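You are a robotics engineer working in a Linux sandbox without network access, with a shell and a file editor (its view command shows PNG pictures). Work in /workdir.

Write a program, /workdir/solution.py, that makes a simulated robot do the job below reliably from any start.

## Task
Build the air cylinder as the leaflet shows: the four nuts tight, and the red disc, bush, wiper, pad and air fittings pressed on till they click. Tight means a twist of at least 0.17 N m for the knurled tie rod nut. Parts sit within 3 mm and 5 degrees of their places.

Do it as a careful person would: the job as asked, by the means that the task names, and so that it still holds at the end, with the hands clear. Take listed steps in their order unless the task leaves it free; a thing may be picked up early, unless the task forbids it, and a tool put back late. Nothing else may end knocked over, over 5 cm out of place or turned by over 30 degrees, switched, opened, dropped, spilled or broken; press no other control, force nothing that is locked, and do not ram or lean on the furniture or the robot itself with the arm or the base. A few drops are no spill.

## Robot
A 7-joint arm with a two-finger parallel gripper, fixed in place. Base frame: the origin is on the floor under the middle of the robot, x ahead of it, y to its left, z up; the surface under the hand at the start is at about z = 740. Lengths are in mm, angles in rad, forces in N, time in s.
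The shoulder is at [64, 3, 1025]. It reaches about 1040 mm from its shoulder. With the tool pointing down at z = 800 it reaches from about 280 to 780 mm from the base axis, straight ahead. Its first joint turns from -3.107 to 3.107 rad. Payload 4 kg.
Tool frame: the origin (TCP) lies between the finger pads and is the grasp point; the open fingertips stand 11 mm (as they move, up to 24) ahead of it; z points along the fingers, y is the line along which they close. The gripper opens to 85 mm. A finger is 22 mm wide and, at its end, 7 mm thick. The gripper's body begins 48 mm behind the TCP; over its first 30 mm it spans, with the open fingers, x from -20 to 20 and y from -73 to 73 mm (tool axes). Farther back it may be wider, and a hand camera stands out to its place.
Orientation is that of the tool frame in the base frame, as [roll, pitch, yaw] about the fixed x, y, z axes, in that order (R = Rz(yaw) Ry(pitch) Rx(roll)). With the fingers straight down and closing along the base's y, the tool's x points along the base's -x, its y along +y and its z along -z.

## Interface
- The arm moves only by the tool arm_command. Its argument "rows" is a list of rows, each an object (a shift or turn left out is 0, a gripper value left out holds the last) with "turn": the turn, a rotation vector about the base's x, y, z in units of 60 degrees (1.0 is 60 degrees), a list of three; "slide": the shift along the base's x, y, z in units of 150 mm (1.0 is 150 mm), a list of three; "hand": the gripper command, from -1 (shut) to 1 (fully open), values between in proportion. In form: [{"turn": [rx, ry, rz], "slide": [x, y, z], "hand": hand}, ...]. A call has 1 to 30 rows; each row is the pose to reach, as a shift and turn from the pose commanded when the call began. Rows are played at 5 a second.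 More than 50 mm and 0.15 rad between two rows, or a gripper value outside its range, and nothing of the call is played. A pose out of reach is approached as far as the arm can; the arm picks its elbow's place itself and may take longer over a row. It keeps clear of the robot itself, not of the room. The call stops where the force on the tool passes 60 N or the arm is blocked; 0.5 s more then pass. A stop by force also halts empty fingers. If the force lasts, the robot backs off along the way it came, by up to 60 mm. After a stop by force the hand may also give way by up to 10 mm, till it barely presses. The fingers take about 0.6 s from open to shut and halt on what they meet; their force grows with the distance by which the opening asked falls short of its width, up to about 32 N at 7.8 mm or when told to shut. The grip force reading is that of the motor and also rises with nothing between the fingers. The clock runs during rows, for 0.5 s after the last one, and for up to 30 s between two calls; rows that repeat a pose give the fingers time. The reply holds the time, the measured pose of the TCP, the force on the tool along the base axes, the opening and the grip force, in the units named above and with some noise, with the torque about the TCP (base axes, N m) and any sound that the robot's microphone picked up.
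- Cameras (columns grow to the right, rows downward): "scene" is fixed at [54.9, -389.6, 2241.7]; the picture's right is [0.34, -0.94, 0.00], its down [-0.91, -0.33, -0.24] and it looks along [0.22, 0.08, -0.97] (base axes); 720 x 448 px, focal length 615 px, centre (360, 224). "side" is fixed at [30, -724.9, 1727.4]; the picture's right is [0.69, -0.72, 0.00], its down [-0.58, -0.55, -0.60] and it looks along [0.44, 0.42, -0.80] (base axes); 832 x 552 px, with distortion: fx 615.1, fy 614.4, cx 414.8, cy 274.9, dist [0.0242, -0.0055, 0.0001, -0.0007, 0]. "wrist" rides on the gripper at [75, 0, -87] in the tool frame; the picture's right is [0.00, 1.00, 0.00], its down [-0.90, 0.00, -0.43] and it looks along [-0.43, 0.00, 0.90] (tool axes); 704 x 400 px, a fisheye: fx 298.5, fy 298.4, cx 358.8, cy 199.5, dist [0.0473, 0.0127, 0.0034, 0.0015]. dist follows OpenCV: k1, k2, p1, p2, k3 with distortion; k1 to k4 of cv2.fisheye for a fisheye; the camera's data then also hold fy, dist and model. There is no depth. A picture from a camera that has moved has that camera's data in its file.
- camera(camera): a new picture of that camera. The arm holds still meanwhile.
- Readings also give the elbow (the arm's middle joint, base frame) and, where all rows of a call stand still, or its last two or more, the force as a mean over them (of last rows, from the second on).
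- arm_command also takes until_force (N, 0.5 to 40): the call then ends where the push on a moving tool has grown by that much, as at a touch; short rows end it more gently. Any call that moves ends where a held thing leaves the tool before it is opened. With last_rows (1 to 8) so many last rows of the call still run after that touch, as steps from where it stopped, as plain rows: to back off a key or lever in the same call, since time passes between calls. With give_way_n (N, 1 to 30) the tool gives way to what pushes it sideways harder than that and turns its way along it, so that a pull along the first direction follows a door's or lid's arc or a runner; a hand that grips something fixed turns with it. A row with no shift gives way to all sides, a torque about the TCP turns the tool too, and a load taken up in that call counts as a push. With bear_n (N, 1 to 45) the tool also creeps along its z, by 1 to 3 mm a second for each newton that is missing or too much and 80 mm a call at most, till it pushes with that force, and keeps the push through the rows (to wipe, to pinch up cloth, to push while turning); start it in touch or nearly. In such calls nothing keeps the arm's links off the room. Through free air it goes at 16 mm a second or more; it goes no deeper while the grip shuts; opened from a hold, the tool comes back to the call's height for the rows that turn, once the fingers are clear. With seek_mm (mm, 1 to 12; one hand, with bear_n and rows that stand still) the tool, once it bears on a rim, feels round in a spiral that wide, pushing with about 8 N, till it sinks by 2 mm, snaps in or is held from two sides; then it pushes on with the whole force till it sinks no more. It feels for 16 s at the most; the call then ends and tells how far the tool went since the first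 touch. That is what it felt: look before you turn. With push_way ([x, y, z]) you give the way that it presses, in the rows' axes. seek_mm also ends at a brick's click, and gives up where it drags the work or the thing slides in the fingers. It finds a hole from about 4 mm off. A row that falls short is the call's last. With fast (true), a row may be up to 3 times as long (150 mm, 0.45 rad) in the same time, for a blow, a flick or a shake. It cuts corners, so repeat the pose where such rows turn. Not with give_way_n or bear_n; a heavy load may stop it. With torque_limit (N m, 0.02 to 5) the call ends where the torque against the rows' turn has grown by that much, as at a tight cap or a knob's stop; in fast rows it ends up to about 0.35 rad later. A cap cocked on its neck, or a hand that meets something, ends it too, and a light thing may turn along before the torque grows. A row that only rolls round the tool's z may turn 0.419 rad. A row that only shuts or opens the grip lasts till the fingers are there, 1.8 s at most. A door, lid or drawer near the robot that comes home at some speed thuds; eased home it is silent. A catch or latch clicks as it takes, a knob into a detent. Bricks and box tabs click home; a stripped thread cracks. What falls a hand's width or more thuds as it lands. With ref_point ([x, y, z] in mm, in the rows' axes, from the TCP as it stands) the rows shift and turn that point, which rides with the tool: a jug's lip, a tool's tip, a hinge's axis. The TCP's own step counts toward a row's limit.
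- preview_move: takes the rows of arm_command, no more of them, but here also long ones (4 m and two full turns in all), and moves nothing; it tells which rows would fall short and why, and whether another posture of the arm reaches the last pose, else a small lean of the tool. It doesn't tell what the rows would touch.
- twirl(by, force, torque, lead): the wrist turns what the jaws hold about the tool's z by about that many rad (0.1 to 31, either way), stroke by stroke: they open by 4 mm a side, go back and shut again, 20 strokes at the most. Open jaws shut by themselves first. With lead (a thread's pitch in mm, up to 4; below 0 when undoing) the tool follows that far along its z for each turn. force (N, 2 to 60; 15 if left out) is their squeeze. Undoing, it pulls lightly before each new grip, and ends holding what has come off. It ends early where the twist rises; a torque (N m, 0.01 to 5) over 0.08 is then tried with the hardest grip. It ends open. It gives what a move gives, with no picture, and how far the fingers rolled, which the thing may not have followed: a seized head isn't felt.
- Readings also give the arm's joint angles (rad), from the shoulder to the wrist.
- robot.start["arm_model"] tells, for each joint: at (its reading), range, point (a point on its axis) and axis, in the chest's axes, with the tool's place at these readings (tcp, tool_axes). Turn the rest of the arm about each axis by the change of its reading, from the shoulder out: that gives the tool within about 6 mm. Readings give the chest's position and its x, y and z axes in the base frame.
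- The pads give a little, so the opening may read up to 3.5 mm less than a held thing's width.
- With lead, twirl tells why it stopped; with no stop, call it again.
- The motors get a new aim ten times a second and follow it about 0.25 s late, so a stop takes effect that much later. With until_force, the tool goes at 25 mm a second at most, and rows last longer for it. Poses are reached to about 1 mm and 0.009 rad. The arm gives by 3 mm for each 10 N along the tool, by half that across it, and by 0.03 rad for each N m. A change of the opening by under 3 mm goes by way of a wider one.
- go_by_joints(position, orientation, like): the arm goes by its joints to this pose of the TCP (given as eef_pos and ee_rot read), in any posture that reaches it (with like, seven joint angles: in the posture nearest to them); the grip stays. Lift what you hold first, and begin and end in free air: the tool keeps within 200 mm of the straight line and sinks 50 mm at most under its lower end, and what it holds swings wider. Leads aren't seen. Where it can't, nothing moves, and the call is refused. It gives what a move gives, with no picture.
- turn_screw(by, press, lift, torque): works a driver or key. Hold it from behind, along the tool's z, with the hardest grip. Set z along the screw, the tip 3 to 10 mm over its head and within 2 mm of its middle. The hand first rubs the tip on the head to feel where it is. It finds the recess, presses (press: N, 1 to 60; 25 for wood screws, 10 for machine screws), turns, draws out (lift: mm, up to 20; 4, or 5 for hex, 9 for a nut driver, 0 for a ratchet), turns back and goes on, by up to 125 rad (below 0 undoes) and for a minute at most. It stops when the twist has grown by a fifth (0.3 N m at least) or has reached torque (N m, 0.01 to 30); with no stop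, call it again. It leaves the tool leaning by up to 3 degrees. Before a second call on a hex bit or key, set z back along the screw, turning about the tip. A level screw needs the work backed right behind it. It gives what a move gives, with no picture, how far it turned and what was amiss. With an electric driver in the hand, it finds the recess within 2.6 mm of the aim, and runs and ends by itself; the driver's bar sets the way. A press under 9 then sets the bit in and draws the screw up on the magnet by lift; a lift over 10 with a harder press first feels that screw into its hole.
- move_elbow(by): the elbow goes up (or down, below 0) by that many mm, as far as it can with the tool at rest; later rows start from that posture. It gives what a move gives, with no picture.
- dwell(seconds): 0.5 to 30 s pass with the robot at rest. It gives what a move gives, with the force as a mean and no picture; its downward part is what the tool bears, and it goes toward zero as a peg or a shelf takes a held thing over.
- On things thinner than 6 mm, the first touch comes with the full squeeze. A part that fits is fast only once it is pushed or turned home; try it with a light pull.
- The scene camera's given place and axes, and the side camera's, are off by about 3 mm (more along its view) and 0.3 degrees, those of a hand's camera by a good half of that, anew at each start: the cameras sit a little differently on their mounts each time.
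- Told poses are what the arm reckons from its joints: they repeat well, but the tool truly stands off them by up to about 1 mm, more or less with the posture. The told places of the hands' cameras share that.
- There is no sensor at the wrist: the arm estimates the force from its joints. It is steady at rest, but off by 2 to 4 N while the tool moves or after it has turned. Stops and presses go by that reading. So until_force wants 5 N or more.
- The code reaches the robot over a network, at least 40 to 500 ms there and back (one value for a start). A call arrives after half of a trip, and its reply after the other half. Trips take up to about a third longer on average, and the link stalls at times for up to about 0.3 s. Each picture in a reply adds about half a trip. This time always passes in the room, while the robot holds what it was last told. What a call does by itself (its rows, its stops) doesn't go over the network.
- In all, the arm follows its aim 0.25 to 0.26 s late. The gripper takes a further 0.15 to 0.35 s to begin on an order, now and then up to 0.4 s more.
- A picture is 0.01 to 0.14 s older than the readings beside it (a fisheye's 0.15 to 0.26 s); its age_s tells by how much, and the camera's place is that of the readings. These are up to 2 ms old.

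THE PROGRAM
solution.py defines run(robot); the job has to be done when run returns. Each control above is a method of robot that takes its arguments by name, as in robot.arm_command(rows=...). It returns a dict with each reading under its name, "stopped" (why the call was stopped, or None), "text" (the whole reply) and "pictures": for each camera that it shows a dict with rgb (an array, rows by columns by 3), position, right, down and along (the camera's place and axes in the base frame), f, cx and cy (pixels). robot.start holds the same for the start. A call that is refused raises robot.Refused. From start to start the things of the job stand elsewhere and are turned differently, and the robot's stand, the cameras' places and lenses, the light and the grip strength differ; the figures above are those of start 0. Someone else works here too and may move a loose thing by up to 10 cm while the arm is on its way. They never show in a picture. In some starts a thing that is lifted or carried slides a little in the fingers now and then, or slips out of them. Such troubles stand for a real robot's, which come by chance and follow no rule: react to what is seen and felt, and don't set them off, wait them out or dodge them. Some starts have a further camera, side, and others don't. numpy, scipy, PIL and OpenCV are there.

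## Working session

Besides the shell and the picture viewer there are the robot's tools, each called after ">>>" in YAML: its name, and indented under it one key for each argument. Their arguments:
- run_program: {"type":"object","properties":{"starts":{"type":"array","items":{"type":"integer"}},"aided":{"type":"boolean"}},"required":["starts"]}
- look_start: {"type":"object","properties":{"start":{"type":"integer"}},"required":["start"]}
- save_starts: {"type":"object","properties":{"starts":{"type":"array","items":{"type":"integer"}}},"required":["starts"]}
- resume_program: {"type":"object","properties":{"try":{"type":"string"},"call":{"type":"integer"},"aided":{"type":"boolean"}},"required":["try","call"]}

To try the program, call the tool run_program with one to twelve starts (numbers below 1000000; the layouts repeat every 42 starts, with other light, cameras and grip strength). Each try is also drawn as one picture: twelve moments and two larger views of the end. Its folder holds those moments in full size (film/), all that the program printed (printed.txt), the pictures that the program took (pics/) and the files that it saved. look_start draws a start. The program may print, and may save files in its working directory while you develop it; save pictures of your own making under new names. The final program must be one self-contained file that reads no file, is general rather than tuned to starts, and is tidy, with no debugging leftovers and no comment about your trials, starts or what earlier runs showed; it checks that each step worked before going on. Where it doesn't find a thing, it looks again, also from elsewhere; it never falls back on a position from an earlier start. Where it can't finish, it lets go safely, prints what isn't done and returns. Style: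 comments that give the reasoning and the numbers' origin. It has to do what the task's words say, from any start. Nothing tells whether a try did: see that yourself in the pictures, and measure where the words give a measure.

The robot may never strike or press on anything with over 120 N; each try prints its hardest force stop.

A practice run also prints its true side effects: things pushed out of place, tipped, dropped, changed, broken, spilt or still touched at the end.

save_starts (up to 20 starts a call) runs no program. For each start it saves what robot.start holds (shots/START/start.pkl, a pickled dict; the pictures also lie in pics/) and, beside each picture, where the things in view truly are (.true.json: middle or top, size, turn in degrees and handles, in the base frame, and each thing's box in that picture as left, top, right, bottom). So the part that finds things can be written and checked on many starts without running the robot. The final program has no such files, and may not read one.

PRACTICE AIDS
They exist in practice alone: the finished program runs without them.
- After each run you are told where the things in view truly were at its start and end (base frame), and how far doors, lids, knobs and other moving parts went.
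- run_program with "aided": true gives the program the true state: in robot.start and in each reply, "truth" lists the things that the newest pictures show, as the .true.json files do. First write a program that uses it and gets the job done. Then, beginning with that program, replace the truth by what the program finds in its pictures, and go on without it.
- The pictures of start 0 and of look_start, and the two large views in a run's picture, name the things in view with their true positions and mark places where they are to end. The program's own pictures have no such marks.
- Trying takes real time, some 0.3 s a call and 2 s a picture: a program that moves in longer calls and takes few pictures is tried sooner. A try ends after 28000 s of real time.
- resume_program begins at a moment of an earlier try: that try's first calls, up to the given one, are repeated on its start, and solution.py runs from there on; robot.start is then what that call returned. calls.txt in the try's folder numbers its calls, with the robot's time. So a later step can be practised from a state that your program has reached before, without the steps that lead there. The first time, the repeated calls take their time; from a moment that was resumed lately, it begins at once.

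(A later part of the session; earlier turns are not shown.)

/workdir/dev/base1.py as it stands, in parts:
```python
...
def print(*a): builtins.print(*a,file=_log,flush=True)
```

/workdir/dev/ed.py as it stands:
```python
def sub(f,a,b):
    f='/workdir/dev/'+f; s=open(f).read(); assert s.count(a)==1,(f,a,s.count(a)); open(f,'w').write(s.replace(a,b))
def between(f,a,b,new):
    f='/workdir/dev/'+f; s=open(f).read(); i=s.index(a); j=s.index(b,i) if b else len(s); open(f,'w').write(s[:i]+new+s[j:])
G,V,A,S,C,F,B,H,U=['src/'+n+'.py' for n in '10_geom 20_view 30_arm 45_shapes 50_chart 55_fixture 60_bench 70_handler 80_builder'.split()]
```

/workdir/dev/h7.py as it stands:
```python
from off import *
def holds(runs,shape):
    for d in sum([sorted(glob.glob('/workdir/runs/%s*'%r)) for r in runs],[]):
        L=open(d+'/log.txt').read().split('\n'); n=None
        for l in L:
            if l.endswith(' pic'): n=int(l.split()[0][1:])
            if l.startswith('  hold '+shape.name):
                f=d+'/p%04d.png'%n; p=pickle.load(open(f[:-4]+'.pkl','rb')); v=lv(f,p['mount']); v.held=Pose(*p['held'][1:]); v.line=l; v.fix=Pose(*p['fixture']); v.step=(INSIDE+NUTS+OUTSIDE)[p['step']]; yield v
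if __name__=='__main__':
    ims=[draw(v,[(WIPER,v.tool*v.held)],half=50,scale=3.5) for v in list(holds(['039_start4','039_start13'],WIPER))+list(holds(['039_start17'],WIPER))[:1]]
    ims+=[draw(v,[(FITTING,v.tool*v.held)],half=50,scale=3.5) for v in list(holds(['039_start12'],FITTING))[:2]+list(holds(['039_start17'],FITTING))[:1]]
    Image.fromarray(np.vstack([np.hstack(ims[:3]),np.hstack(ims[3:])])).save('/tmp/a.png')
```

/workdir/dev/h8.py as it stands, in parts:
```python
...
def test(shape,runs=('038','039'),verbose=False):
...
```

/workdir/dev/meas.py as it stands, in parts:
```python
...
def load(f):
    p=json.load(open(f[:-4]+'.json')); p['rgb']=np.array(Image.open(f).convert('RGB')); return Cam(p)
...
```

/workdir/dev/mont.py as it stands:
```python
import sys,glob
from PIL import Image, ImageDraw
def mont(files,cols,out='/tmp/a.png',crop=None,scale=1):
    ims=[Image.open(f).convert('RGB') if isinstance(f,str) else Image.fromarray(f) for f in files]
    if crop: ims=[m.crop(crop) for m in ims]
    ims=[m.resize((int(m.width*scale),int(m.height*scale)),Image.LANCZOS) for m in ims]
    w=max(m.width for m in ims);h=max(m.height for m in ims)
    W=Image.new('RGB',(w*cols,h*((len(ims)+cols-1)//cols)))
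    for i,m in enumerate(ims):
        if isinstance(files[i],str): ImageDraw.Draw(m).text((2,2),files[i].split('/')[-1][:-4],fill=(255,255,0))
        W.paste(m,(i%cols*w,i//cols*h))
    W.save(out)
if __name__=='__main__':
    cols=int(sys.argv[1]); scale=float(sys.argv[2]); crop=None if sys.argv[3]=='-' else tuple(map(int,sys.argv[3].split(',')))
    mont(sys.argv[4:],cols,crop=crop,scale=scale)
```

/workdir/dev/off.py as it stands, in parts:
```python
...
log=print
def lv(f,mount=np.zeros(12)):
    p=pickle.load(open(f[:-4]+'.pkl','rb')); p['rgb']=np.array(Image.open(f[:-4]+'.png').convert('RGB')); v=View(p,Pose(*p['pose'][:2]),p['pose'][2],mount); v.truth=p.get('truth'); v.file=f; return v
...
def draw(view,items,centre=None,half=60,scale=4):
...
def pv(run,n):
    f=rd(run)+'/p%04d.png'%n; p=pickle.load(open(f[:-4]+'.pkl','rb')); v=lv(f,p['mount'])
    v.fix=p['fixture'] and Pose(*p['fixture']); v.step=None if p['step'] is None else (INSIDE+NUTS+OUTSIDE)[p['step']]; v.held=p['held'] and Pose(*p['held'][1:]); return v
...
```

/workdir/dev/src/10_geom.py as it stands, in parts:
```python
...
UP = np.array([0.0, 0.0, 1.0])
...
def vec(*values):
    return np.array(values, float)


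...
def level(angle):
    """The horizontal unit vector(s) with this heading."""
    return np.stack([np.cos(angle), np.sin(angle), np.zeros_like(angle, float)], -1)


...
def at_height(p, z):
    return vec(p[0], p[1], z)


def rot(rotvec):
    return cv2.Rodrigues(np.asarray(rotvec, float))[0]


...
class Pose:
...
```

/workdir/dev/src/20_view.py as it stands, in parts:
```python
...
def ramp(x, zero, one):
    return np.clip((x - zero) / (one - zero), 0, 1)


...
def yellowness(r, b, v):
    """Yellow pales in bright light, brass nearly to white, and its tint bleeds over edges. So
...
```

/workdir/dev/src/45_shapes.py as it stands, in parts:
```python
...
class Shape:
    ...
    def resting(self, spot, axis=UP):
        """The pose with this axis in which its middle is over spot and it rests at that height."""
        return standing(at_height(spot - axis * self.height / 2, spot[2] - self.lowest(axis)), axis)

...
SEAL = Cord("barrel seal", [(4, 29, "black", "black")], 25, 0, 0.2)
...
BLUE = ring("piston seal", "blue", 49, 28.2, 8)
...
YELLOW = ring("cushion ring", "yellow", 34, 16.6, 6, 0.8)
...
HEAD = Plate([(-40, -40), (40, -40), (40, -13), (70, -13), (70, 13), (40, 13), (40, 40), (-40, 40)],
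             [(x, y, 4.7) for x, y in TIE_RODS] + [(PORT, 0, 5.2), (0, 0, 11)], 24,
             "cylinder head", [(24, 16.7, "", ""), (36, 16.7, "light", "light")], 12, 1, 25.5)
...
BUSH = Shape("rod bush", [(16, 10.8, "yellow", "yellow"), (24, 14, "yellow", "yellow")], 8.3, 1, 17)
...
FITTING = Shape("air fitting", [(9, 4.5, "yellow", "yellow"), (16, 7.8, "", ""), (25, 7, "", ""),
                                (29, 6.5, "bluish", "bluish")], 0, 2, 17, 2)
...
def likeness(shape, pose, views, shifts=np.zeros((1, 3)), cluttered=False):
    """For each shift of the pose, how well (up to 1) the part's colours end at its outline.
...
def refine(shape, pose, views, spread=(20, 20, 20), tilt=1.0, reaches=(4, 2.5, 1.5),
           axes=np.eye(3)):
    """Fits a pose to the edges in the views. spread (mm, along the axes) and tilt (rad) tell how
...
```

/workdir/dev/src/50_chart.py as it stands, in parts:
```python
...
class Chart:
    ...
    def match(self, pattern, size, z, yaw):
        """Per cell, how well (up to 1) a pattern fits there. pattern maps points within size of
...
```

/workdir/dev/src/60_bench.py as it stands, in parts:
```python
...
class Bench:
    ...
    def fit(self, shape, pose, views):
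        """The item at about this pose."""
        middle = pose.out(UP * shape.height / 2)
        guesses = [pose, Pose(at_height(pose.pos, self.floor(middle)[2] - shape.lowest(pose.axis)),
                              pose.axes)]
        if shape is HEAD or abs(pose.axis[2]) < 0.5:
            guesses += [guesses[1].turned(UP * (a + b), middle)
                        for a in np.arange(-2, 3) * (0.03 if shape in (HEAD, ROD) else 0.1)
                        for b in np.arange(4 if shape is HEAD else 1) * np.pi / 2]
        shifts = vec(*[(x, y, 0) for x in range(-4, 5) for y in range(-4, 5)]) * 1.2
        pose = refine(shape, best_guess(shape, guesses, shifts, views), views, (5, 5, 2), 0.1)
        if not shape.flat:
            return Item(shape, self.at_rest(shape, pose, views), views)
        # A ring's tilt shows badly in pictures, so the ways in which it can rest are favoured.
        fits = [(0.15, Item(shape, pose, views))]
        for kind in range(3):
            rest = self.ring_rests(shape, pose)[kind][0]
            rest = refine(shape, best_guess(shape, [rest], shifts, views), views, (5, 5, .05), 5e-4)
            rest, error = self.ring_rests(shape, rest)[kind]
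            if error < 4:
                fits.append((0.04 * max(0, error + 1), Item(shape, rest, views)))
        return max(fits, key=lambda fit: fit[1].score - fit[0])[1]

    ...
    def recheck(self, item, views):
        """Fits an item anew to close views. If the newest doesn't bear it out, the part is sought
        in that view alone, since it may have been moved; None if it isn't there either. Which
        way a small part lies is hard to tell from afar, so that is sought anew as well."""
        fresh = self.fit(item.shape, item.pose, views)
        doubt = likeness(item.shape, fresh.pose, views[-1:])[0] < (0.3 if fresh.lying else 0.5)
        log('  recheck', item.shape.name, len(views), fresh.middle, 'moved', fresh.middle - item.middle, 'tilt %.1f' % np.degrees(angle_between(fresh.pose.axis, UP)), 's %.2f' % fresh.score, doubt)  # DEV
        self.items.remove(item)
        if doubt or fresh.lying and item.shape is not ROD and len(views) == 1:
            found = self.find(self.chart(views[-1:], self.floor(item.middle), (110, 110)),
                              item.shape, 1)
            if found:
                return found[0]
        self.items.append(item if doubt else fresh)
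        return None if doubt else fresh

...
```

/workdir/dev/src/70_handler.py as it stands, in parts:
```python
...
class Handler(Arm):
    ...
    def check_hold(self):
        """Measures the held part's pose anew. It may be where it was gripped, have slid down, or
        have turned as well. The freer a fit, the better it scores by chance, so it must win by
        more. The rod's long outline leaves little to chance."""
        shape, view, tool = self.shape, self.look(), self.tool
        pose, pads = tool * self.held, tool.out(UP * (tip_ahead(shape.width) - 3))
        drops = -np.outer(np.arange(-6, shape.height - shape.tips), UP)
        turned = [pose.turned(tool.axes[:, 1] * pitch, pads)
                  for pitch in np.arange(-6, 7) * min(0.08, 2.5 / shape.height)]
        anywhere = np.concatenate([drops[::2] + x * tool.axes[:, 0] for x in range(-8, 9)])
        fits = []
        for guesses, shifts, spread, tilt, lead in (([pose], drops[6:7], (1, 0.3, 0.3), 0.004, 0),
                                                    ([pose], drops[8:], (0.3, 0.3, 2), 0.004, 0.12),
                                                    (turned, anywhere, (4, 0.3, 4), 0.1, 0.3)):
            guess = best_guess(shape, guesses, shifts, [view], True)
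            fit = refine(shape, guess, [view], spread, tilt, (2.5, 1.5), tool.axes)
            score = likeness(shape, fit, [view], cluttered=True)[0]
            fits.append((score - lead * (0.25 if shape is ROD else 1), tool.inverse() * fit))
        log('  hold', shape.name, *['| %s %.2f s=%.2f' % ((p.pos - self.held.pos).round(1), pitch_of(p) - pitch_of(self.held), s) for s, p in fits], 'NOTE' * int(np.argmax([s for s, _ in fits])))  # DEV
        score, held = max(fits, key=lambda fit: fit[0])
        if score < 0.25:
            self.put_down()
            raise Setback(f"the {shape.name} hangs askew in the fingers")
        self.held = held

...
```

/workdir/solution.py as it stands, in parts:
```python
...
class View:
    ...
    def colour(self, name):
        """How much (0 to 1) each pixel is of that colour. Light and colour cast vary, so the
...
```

```bash
cd /workdir/dev; cat /tmp/det.txt; for d in ../runs/038_start* ../runs/039_start{4,6,7,9,12,13,17,18}; do echo -n "${d#../runs/} "; sed -n '/^JOB 1 /,/^JOB 2 /p' $d/log.txt | grep -B1 -A9 '  hold piston' | grep 'TRUTH\|  hold\|  foot' | sed -E 's/.*fix/fix/; s/  hold piston rod//; s/ yaw.*//; s/ +/ /g' | tr '\n' ' ' | cut -c1-230; echo; done
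```

```text
038_start0 fix [-0.3 -1.1] foot 119.0 tilt 0  | [-1.2 0.3 -0.1] -0.00 s=0.49 | [-6.2 0.1 3.6] -0.00 s=0.67 | [-6.8 0.4 4.4] 0.01 s=0.68 NOTENOTE  foot 27.7 [-0.02 -0.31] 

038_start11 fix [ 0.4 -1. ] foot 127.0 tilt 2  | [0.3 0.1 0. ] -0.00 s=0.47 | [2.9 0.2 0.9] -0.00 s=0.26 | [-1.9 1. 2.8] -0.07 s=0.56 NOTENOTE  foot 29.0 [-0.12 -0.01] 

038_start14 fix [-0.2 -0.3] foot 128.0 tilt 0  | [0.1 0.5 0.2] -0.01 s=0.62 | [0.2 0.5 2. ] 0.00 s=0.57 | [-5. 0.4 9.5] -0.09 s=0.49   foot 27.0 [-0.3 0.69] 

038_start2 fix [ 0. -0.8] foot 128.0 tilt 0  | [-0.3 -0. 0.2] -0.00 s=0.74 | [-0.8 -0. 2. ] -0.00 s=0.63 | [-0.6 0. 2.9] 0.02 s=0.63   foot 26.7 [-0.4 -0.01] 

038_start3 fix [-0.3 0.5] foot 128.0 tilt 0  | [ 0.3 -0.1 -0. ] 0.00 s=0.65 | [0.6 0.3 2.4] 0.01 s=0.62 | [ 0.9 0.1 -0.9] -0.01 s=0.60   foot 27.0 [0.62 0.22] 

038_start31 fix [-0.4 -0.5] foot 128.0 tilt 0  | [0.3 0.3 0. ] 0.00 s=0.69 | [-0.3 0.3 2.2] -0.00 s=0.58 | [0.2 0.4 2.1] 0.03 s=0.63   foot 27.3 [-0.56 -0.42] 

038_start4 fix [-0.5 -0.4] foot 126.0 tilt 1  | [0.3 0.2 0.3] 0.00 s=0.71 | [-1.7 0.2 2.4] 0.01 s=0.77 | [-0.5 0.1 1.8] 0.02 s=0.73 NOTE 

038_start5 fix [0. 0.9] foot 128.0 tilt 0  | [ 0.5 -0.5 0. ] 0.00 s=0.49 | [-1. -0.8 3.9] -0.00 s=0.54 | [ 0.4 -0.1 -0.4] -0.01 s=0.52 NOTE  foot 35.8 [ 0.22 -0.74]  foot 23.0 [0.45 0.26] 

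039_start4 fix [-0.4 1. ] foot 125.0 tilt 1  | [-0.7 -0.3 -0. ] 0.00 s=0.64 | [-1.9 0. -0. ] 0.00 s=0.72 | [-2. -0.3 -1.2] -0.00 s=0.69 NOTE  foot 28.6 [-0.56 0.29] 

039_start6 fix [-0.6 0.6] foot 128.0 tilt 0  | [0.7 0.3 0.2] 0.00 s=0.71 | [0.3 0.3 1.6] 0.00 s=0.62 | [0.8 0.4 1.7] 0.03 s=0.60   foot 27.0 [0.18 0.69] 

039_start7 fix [0. 1.2] foot 128.0 tilt 0  | [0.2 0. 0.1] 0.00 s=0.69 | [-0.2 0.2 0.9] 0.00 s=0.63 | [0. 0.3 1.4] 0.02 s=0.61   foot 26.8 [0.22 0.63] 

039_start9 fix [0.2 2.5] foot 126.0 tilt 1  | [-0.1 -0.1 0.1] -0.00 s=0.63 | [-0.1 -0. 3. ] -0.00 s=0.67 | [-0.4 -0.1 3.6] -0.00 s=0.61 NOTE  foot 26.1 [ 0.28 -0.21] 

039_start12 fix [-0.1 -0.8] foot 128.0 tilt 0  | [-0.7 0.2 0.1] 0.00 s=0.78 | [0.1 0.4 1.1] -0.00 s=0.58 | [-0.8 0.6 2. ] 0.02 s=0.73   foot 26.9 [-0.17 -0.22] 

039_start13 fix [0.6 0.2] foot 128.0 tilt 0  | [ 0.3 -0.3 -0.1] 0.00 s=0.66 | [ 0.7 -0.2 2.3] 0.01 s=0.63 | [ 0.5 -0.1 0.1] -0.01 s=0.62   foot 27.4 [-0.01 0.05] 

039_start17 fix [-0.2 -0.2] foot 128.0 tilt 0  | [ 0.3 -0.1 0.1] 0.00 s=0.63 | [-0. -0.3 0.9] 0.00 s=0.58 | [-1.3 -0.3 2.7] 0.02 s=0.56  

039_start18 fix [2.1 0.3] foot 128.0 tilt 0  | [ 0.1 0.1 -0.1] 0.00 s=0.52 | [0.5 0.5 2.7] 0.00 s=0.54 | [-1.5 0.6 5.7] -0.03 s=0.44 NOTE  foot 24.6 [ 0.07 -0.74] 
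```

```bash
cd /workdir/dev; sed -i 's/(0.25 if shape is ROD else 1)/(0.4 if shape is ROD else 1)/' src/70_handler.py; while pgrep -f det.py >/dev/null; do sleep 5; done; cat /tmp/det.txt; ./lf 039_start6 'JOB 0' 'HELD barrel seal' | grep -v '^ #' | cut -c1-150 | head -14; ./lf 039_start6 'JOB 20' 'HELD rod bush' | grep -v '^ #' | cut -c1-150 | head -14;  ./lf 039_start9 'JOB 0' 'HELD barrel seal' | grep -v '^ #' | cut -c1-150 | head -12
```

```text
0 (8+29s) 17 
2 (10+18s) 17 
3 (9+33s) 17 
4 (4+9s) 17 piston rod e=[ 0.6 -2.9  0.8] tilt 99/99 s=0.49
5 (3+10s) 17 
7 (3+7s) 17 barrel seal e=[ 3.9 -2.3  1. ] tilt 0/7 s=0.76
10 (3+8s) 17 
11 (3+16s) 17 piston rod e=[-2.1  0.7  0.8] tilt 99/99 s=0.49; tie rod nut e=[0.1 3.2 1. ] tilt 90/0 s=0.56
13 (3+8s) 17 
14 (3+8s) 17 
23 (3+11s) 17 
31 (3+21s) 17 
JOB 0 fit barrel seal after call 44 real 88
 TRUTH [405.0, 548.0, 746.0] fix [ 63.9 151.1] foot -1.0 tilt 9 yaw -49.0
 recheck barrel seal 1 [401.27 550.68 750.16] moved [-3.01 4.7 0. ] tilt 0.0 s 0.44 True
 find barrel seal 0.88/0.85@404,547,5,9 0.57/0.44@401,550,10,0 0.17/0.12@446,467,12,0
 TRUTH [405.0, 548.0, 746.0] fix [ 63.9 151.1] foot -1.0 tilt 9 yaw -49.0
 recheck barrel seal 2 [404.96 547.51 745.33] moved [0.03 0.03 0.02] tilt 9.4 s 0.60 True
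 find barrel seal 0.55/0.41@402,550,10,0 0.16/0.12@399,553,10,0
SETBACK the barrel seal is not where it was
 TRUTH [405.0, 548.0, 746.0] fix [ 63.9 151.1] foot -1.0 tilt 9 yaw -49.0
 TRUTH [405.0, 548.0, 746.0] fix [ 63.9 151.1] foot -1.0 tilt 9 yaw -49.0
 TRUTH [405.0, 548.0, 746.0] fix [ 63.9 151.1] foot -1.0 tilt 9 yaw -49.0
 find barrel seal 0.92/0.84@404,547,5,9 0.58/0.61@405,548,11,15
 TRUTH [405.0, 548.0, 746.0] fix [ 63.9 151.1] foot -1.0 tilt 9 yaw -49.0
 recheck barrel seal 1 [404.96 547.73 746.12] moved [ 0.46 -0.21 0.57] tilt 9.4 s 0.87 False
JOB 20 fit rod bush after call 427 real 2200
 TRUTH [587.0, 485.0, 752.0] fix [147.9 -22.2] foot 0.0 tilt 0 yaw 37.0
 recheck rod bush 1 [587.06 484.61 752.15] moved [ 0.59 -0.41 -0. ] tilt 0.0 s 0.92 False
 TRUTH [587.0, 485.0, 752.0] fix [147.9 -22.2] foot 0.0 tilt 0 yaw 37.0
 recheck rod bush 2 [587.09 484.4 752.16] moved [ 0.02 -0.21 0.01] tilt 0.0 s 0.82 False
HELD rod bush [-7.55 -0. 40.96] pitch -0.159
JOB 0 fit barrel seal after call 44 real 752
 TRUTH [505.0, 447.0, 746.0] fix [ 62.9 160.2] foot -1.0 tilt 9 yaw -46.0
 recheck barrel seal 1 [506.89 446.11 750.18] moved [1.49 2.34 0. ] tilt 0.0 s 0.43 True
 find barrel seal 0.55/0.42@503,448,10,0 0.32/0.29@505,446,10,0 0.14/0.13@553,361,12,0
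SETBACK the barrel seal is not where it was
 TRUTH [505.0, 447.0, 746.0] fix [ 62.9 160.2] foot -1.0 tilt 9 yaw -46.0
 TRUTH [505.0, 447.0, 746.0] fix [ 62.9 160.2] foot -1.0 tilt 9 yaw -46.0
 TRUTH [505.0, 447.0, 746.0] fix [ 62.9 160.2] foot -1.0 tilt 9 yaw -46.0
 find barrel seal 0.90/0.82@506,445,6,8 0.80/0.82@506,446,6,8
 TRUTH [505.0, 447.0, 746.0] fix [ 62.9 160.2] foot -1.0 tilt 9 yaw -46.0
 recheck barrel seal 1 [506.58 445.98 746.03] moved [ 0.06 0. -0.22] tilt 9.1 s 0.85 False
 TRUTH [505.0, 447.0, 746.0] fix [ 62.9 160.2] foot -1.0 tilt 9 yaw -46.0
```

```bash
cd /workdir/dev; ./lf 039_start6 'JOB 20' 'JOB 21' | cut -c1-130 | sed -n '11,32p'; echo; ./lf 039_start9 'JOB 2 ' 'JOB 3' | grep -v '^ #.*t [0-9.]* $' | cut -c1-150 | sed -n '5,26p'
```

```text
 #434 3 [589.1, 481.4, 811.5] y2.10 l-0.00 -0.16 o 27.5 32.1 t 1160.8 
 #435 15 [282.9, 410.8, 816.9] y2.10 l0.00 -0.16 o 27.5 31.4 t 1165.3 
 #436 9 until=6 [283.0, 410.8, 781.9] y2.10 l0.00 -0.16 o 27.5 31.7 t 1168.2 stopped in row 9: FORCE 
 #437 2 [283.1, 410.8, 781.9] y2.10 l0.00 -0.16 o 37.6 0.1 t 1169.7 
 #438 2 [284.4, 407.3, 803.5] y2.10 l0.00 -0.16 o 37.6 0.0 t 1170.8 
 #439 4 [284.4, 410.6, 871.9] y2.09 l-0.00 -0.00 o 40.3 0.1 t 1173.9 
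 TRUTH [283.0, 410.0, 752.0] fix [-120. 140.] foot 0.0 tilt 0 yaw 37.0
 recheck rod bush 1 [283.28 410.08 752.16] moved [-0.25 0.23 -0. ] tilt 0.0 s 0.49 True
 find rod bush 0.72/0.50@283,410,11,0 0.57/0.30@283,409,12,79 0.45/0.38@283,410,12,179
 #441 4 [282.4, 410.3, 801.6] y2.10 l-0.00 0.00 o 40.3 0.0 t 1177.7 
 TRUTH [283.0, 410.0, 752.0] fix [-120. 140.] foot 0.0 tilt 0 yaw 37.0
 recheck rod bush 2 [283.42 410.06 752.16] moved [ 0.15 -0.05 0. ] tilt 0.0 s 0.42 True
 find rod bush 0.38/0.15@281,411,12,79 0.28/0.07@282,425,12,79 0.26/0.06@270,417,12,79
SETBACK the rod bush is not where it was
 #443 2 [282.5, 410.2, 801.6] y2.10 l-0.00 0.00 o 40.3 0.1 t 1180.4 
 #444 8 [355.4, 295.7, 949.3] y2.42 l0.00 -0.45 o 85.3 0.0 t 1183.0 
 TRUTH [283.0, 410.0, 752.0] fix [-120. 140.] foot 0.0 tilt 0 yaw 37.0
 #446 7 [343.4, 457.5, 949.2] y2.64 l0.01 -0.45 o 85.3 0.0 t 1186.3 
 TRUTH [283.0, 410.0, 752.0] fix [-120. 140.] foot 0.0 tilt 0 yaw 37.0
 #448 5 [205.6, 391.2, 948.7] y2.86 l0.00 -0.45 o 85.3 0.0 t 1188.5 
 TRUTH [283.0, 410.0, 752.0] fix [-120. 140.] foot 0.0 tilt 0 yaw 37.0
 find rod bush 1.10/0.87@283,410,11,0

 recheck piston seal 2 [450.45 558.07 744.18] moved [-0.58 -0.44 0. ] tilt 0.0 s 0.72 False
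HELD piston seal [-0.15 -0. 22.02] pitch 0.000
 #90 15 [573.8, 288.8, 936.7] y0.78 l0.00 0.00 o 35.2 0.1 t 207.3 stopped in row 15: the held thing left the tool ['heard: thud']
SETBACK the arm did not get through (stopped in row 15: the held thing left the tool)
 TRUTH [554.0, 366.0, 754.0] fix [40.4 68.3] foot 10.0 tilt 0 yaw -52.0
 seen piston seal 1 [ 0.06 -0.79 -0.85] tilt 11.1 s 0.00
 TRUTH [554.0, 366.0, 754.0] fix [40.4 68.3] foot 10.0 tilt 0 yaw -52.0
 seen piston seal 2 [-1.39 -0.56 76.12] tilt 2.5 s 0.02
 TRUTH [554.0, 366.0, 754.0] fix [40.4 68.3] foot 10.0 tilt 0 yaw -52.0
 TRUTH [554.0, 366.0, 754.0] fix [40.4 68.3] foot 10.0 tilt 0 yaw -52.0
 TRUTH [554.0, 366.0, 754.0] fix [40.4 68.3] foot 10.0 tilt 0 yaw -52.0
 find piston seal 
 find piston seal 0.82/0.65@555,364,14,0 0.74/0.67@555,364,15,2
 TRUTH [554.0, 366.0, 754.0] fix [40.4 68.3] foot 10.0 tilt 0 yaw -52.0
 recheck piston seal 1 [555.68 364.4 754.18] moved [ 0.25 -0.1 0. ] tilt 0.0 s 0.53 False
 TRUTH [554.0, 366.0, 754.0] fix [40.4 68.3] foot 10.0 tilt 0 yaw -52.0
 recheck piston seal 2 [555.42 364.44 754.18] moved [-0.26 0.04 0. ] tilt 0.0 s 0.55 False
 #106 5 until=6 [555.6, 364.3, 788.8] y1.83 l-0.00 0.00 o 61.2 0.1 t 246.8 stopped in row 3: FORCE 
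SETBACK the piston seal could not be got between the fingers
 TRUTH [554.0, 366.0, 754.0] fix [40.4 68.3] foot 10.0 tilt 0 yaw -52.0
 TRUTH [554.0, 366.0, 754.0] fix [40.4 68.3] foot 10.0 tilt 0 yaw -52.0
 TRUTH [554.0, 366.0, 754.0] fix [40.4 68.3] foot 10.0 tilt 0 yaw -52.0
```

```bash
cd /workdir/dev; python - <<'E'
from ed import *
sub(B,"""                        for b in np.arange(4 if shape is HEAD else 1) * np.pi / 2]
""","""                        for b in np.arange(4 if shape is HEAD else 1) * np.pi / 2]
        elif shape is SEAL:  # it may hang over a rail in any direction
            guesses += [shape.resting(at_height(middle, self.z), rot(level(a) * 0.16) @ UP)
                        for a in np.arange(12) * np.pi / 6]
""")
sub(B,"""        doubt = likeness(item.shape, fresh.pose, views[-1:])[0] < (0.3 if fresh.lying else 0.5)
""","""        newest = likeness(item.shape, fresh.pose, views[-1:], cluttered=len(views) > 1)[0]
        doubt = newest < (0.3 if fresh.lying else 0.5)
""")
from off import *
V=[pv('039_start6',n) for n in (440,442)]+[pv('039_start9',105)]
I=[(BUSH,BUSH.resting(vec(283.3,410,740.1)))]*2+[(BLUE,BLUE.resting(vec(555.4,364.4,750.2)))]
rows=[]
for mode in (0,1):
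    ims=[]
    for v,i in zip(V,I):
        if mode: v.rgb=np.dstack([v.colours['yellow'],v.clear*60,v.colours['blue']])
        ims.append(draw(v,[i],half=60,scale=2.5))
    rows.append(np.hstack(ims))
Image.fromarray(np.vstack(rows)).save('/tmp/b.png')
E
```

```text
(no output)
```

View /tmp/b.png

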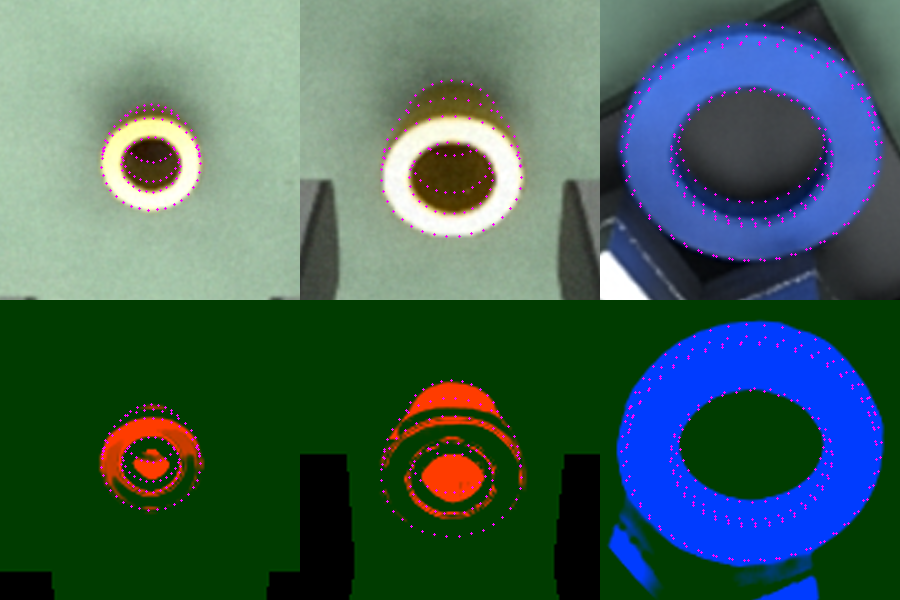

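```bash
cd /workdir/dev; cat > h9.py <<'E'
from off import *
import re
def rechecks(runs,shape):
    for d in sum([sorted(glob.glob('/workdir/runs/%s*'%r)) for r in runs],[]):
        for l in open(d+'/log.txt').read().split('\n'):
            if l.endswith(' pic'): n=int(l.split()[0][1:])
            m=re.match(r'  recheck %s (\d) \[(.*?)\] .* tilt 0.0 s'%shape.name,l)
            if m:
                f=d+'/p%04d.png'%n; p=pickle.load(open(f[:-4]+'.pkl','rb')); v=lv(f,p['mount']); v.pose=Pose(vec(*map(float,m[2].split()))-UP*shape.height/2); v.k=int(m[1]); yield v
def rc(shape,runs=('038','039')):
    s=[(round(float(likeness(shape,refine(shape,v.pose,[v],(3,3,.05),5e-4),[v])[0]),2),v.file[14:-4]) for v in rechecks(runs,shape)]
    print(shape.name,len(s),'mean %.2f'%np.mean([a for a,_ in s]),sorted(s)[:5])
E
python -c "
from h9 import *
rc(BUSH); rc(YELLOW)"
python - <<'E'
from ed import *
between(V,'def yellowness','# Typical (red','''def yellowness(r, b, v):
    """Yellow pales in bright light and its tint bleeds over edges, so its edge is put where tint
    or brightness has fallen half way from the best nearby. Where brass glares white, only the
    patch's fringe tells its colour."""
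    tint, nearby = np.exp(v + r) - np.exp(v + b), np.ones((7, 7))
    share = tint / np.maximum(cv2.dilate(tint, nearby), 0.25)
    yellow = np.maximum(ramp(share, 0.4, 0.6) * ramp(b, -0.05, -0.2),
                        ramp(v, 0.1, 0.3) * ramp(b, 0.07, 0) * ramp(r - b, 0.1, 0.18))
    glare = v > v.max() - 0.08
    patches, _ = ndimage.label(cv2.dilate(np.uint8(glare), np.ones((5, 5))))
    fringed = np.bincount(patches.ravel(), ((yellow - 0.4) * ~glare).ravel()) > 0
    yellow = np.maximum(yellow, glare & fringed[patches])
    return yellow * ramp(v - cv2.dilate(np.where(yellow > 0.7, v, -3), nearby), -0.6, -0.25)


''')
from h9 import *
rc(BUSH); rc(YELLOW)
from h8 import *
test(BUSH); test(YELLOW); test(FITTING)
E
```

```text
rod bush 39 mean 0.73 [(0.3, '039_start6/p0442'), (0.47, '038_start4/p0441'), (0.49, '038_start5/p0414'), (0.51, '038_start3/p0443'), (0.51, '039_start6/p0440')]
cushion ring 32 mean 0.84 [(0.72, '038_start4/p0163'), (0.72, '039_start4/p0171'), (0.75, '039_start6/p0153'), (0.8, '039_start9/p0180'), (0.81, '039_start6/p0155')]
rod bush 39 mean 0.75 [(0.47, '038_start4/p0441'), (0.49, '038_start5/p0414'), (0.51, '038_start3/p0443'), (0.52, '038_start0/p0443'), (0.52, '038_start14/p0625')]
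cushion ring 32 mean 0.84 [(0.72, '038_start4/p0163'), (0.72, '039_start4/p0171'), (0.75, '039_start6/p0153'), (0.8, '039_start9/p0180'), (0.81, '039_start6/p0155')]
rod bush         n=15 mean 0.85 min 0.82 leads -0.11 -0.25
cushion ring     n=16 mean 0.95 min 0.88 leads -0.11 -0.28
air fitting      n=30 mean 0.85 min 0.64 leads -0.08 -0.06
```

```bash
cd /workdir/dev; python - <<'E'
from h9 import *
V=[v for v in rechecks(('038_start4','038_start5','038_start3','039_start6'),BUSH) if v.file[14:-4] in ('038_start4/p0441','038_start5/p0414','038_start3/p0443','039_start6/p0442')]
rows=[]
for mode in (0,1):
    ims=[]
    for v in V:
        if mode: v.rgb=np.dstack([v.colours['yellow'],v.clear*60,v.colours['blue']])
        else: v.pose=refine(BUSH,v.pose,[v],(3,3,.05),5e-4)
        ims.append(draw(v,[(BUSH,v.pose)],half=36,scale=3.5))
    rows.append(np.hstack(ims))
Image.fromarray(np.vstack(rows)).save('/tmp/b.png')
E
```

```text
(no output)
```

View /tmp/b.png

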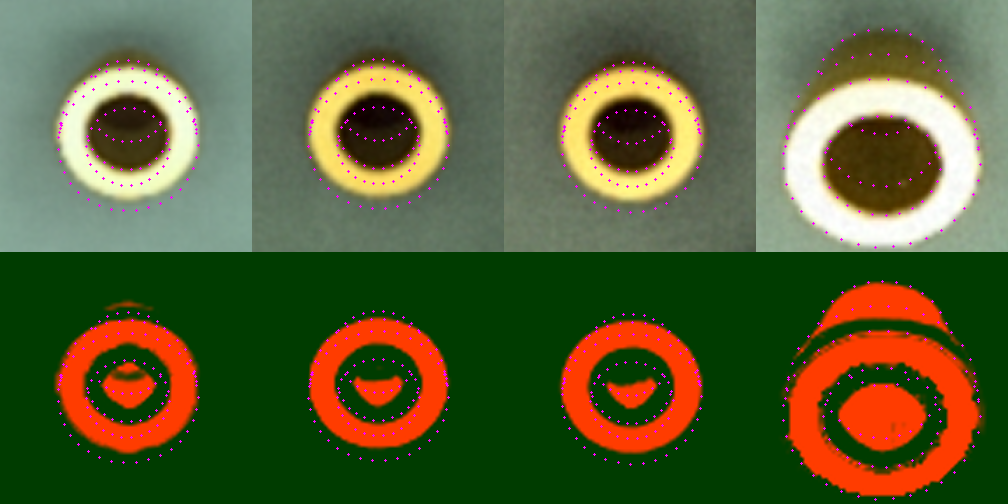

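```bash
cd /workdir/dev; ./mk
```

```text
(no output)
```

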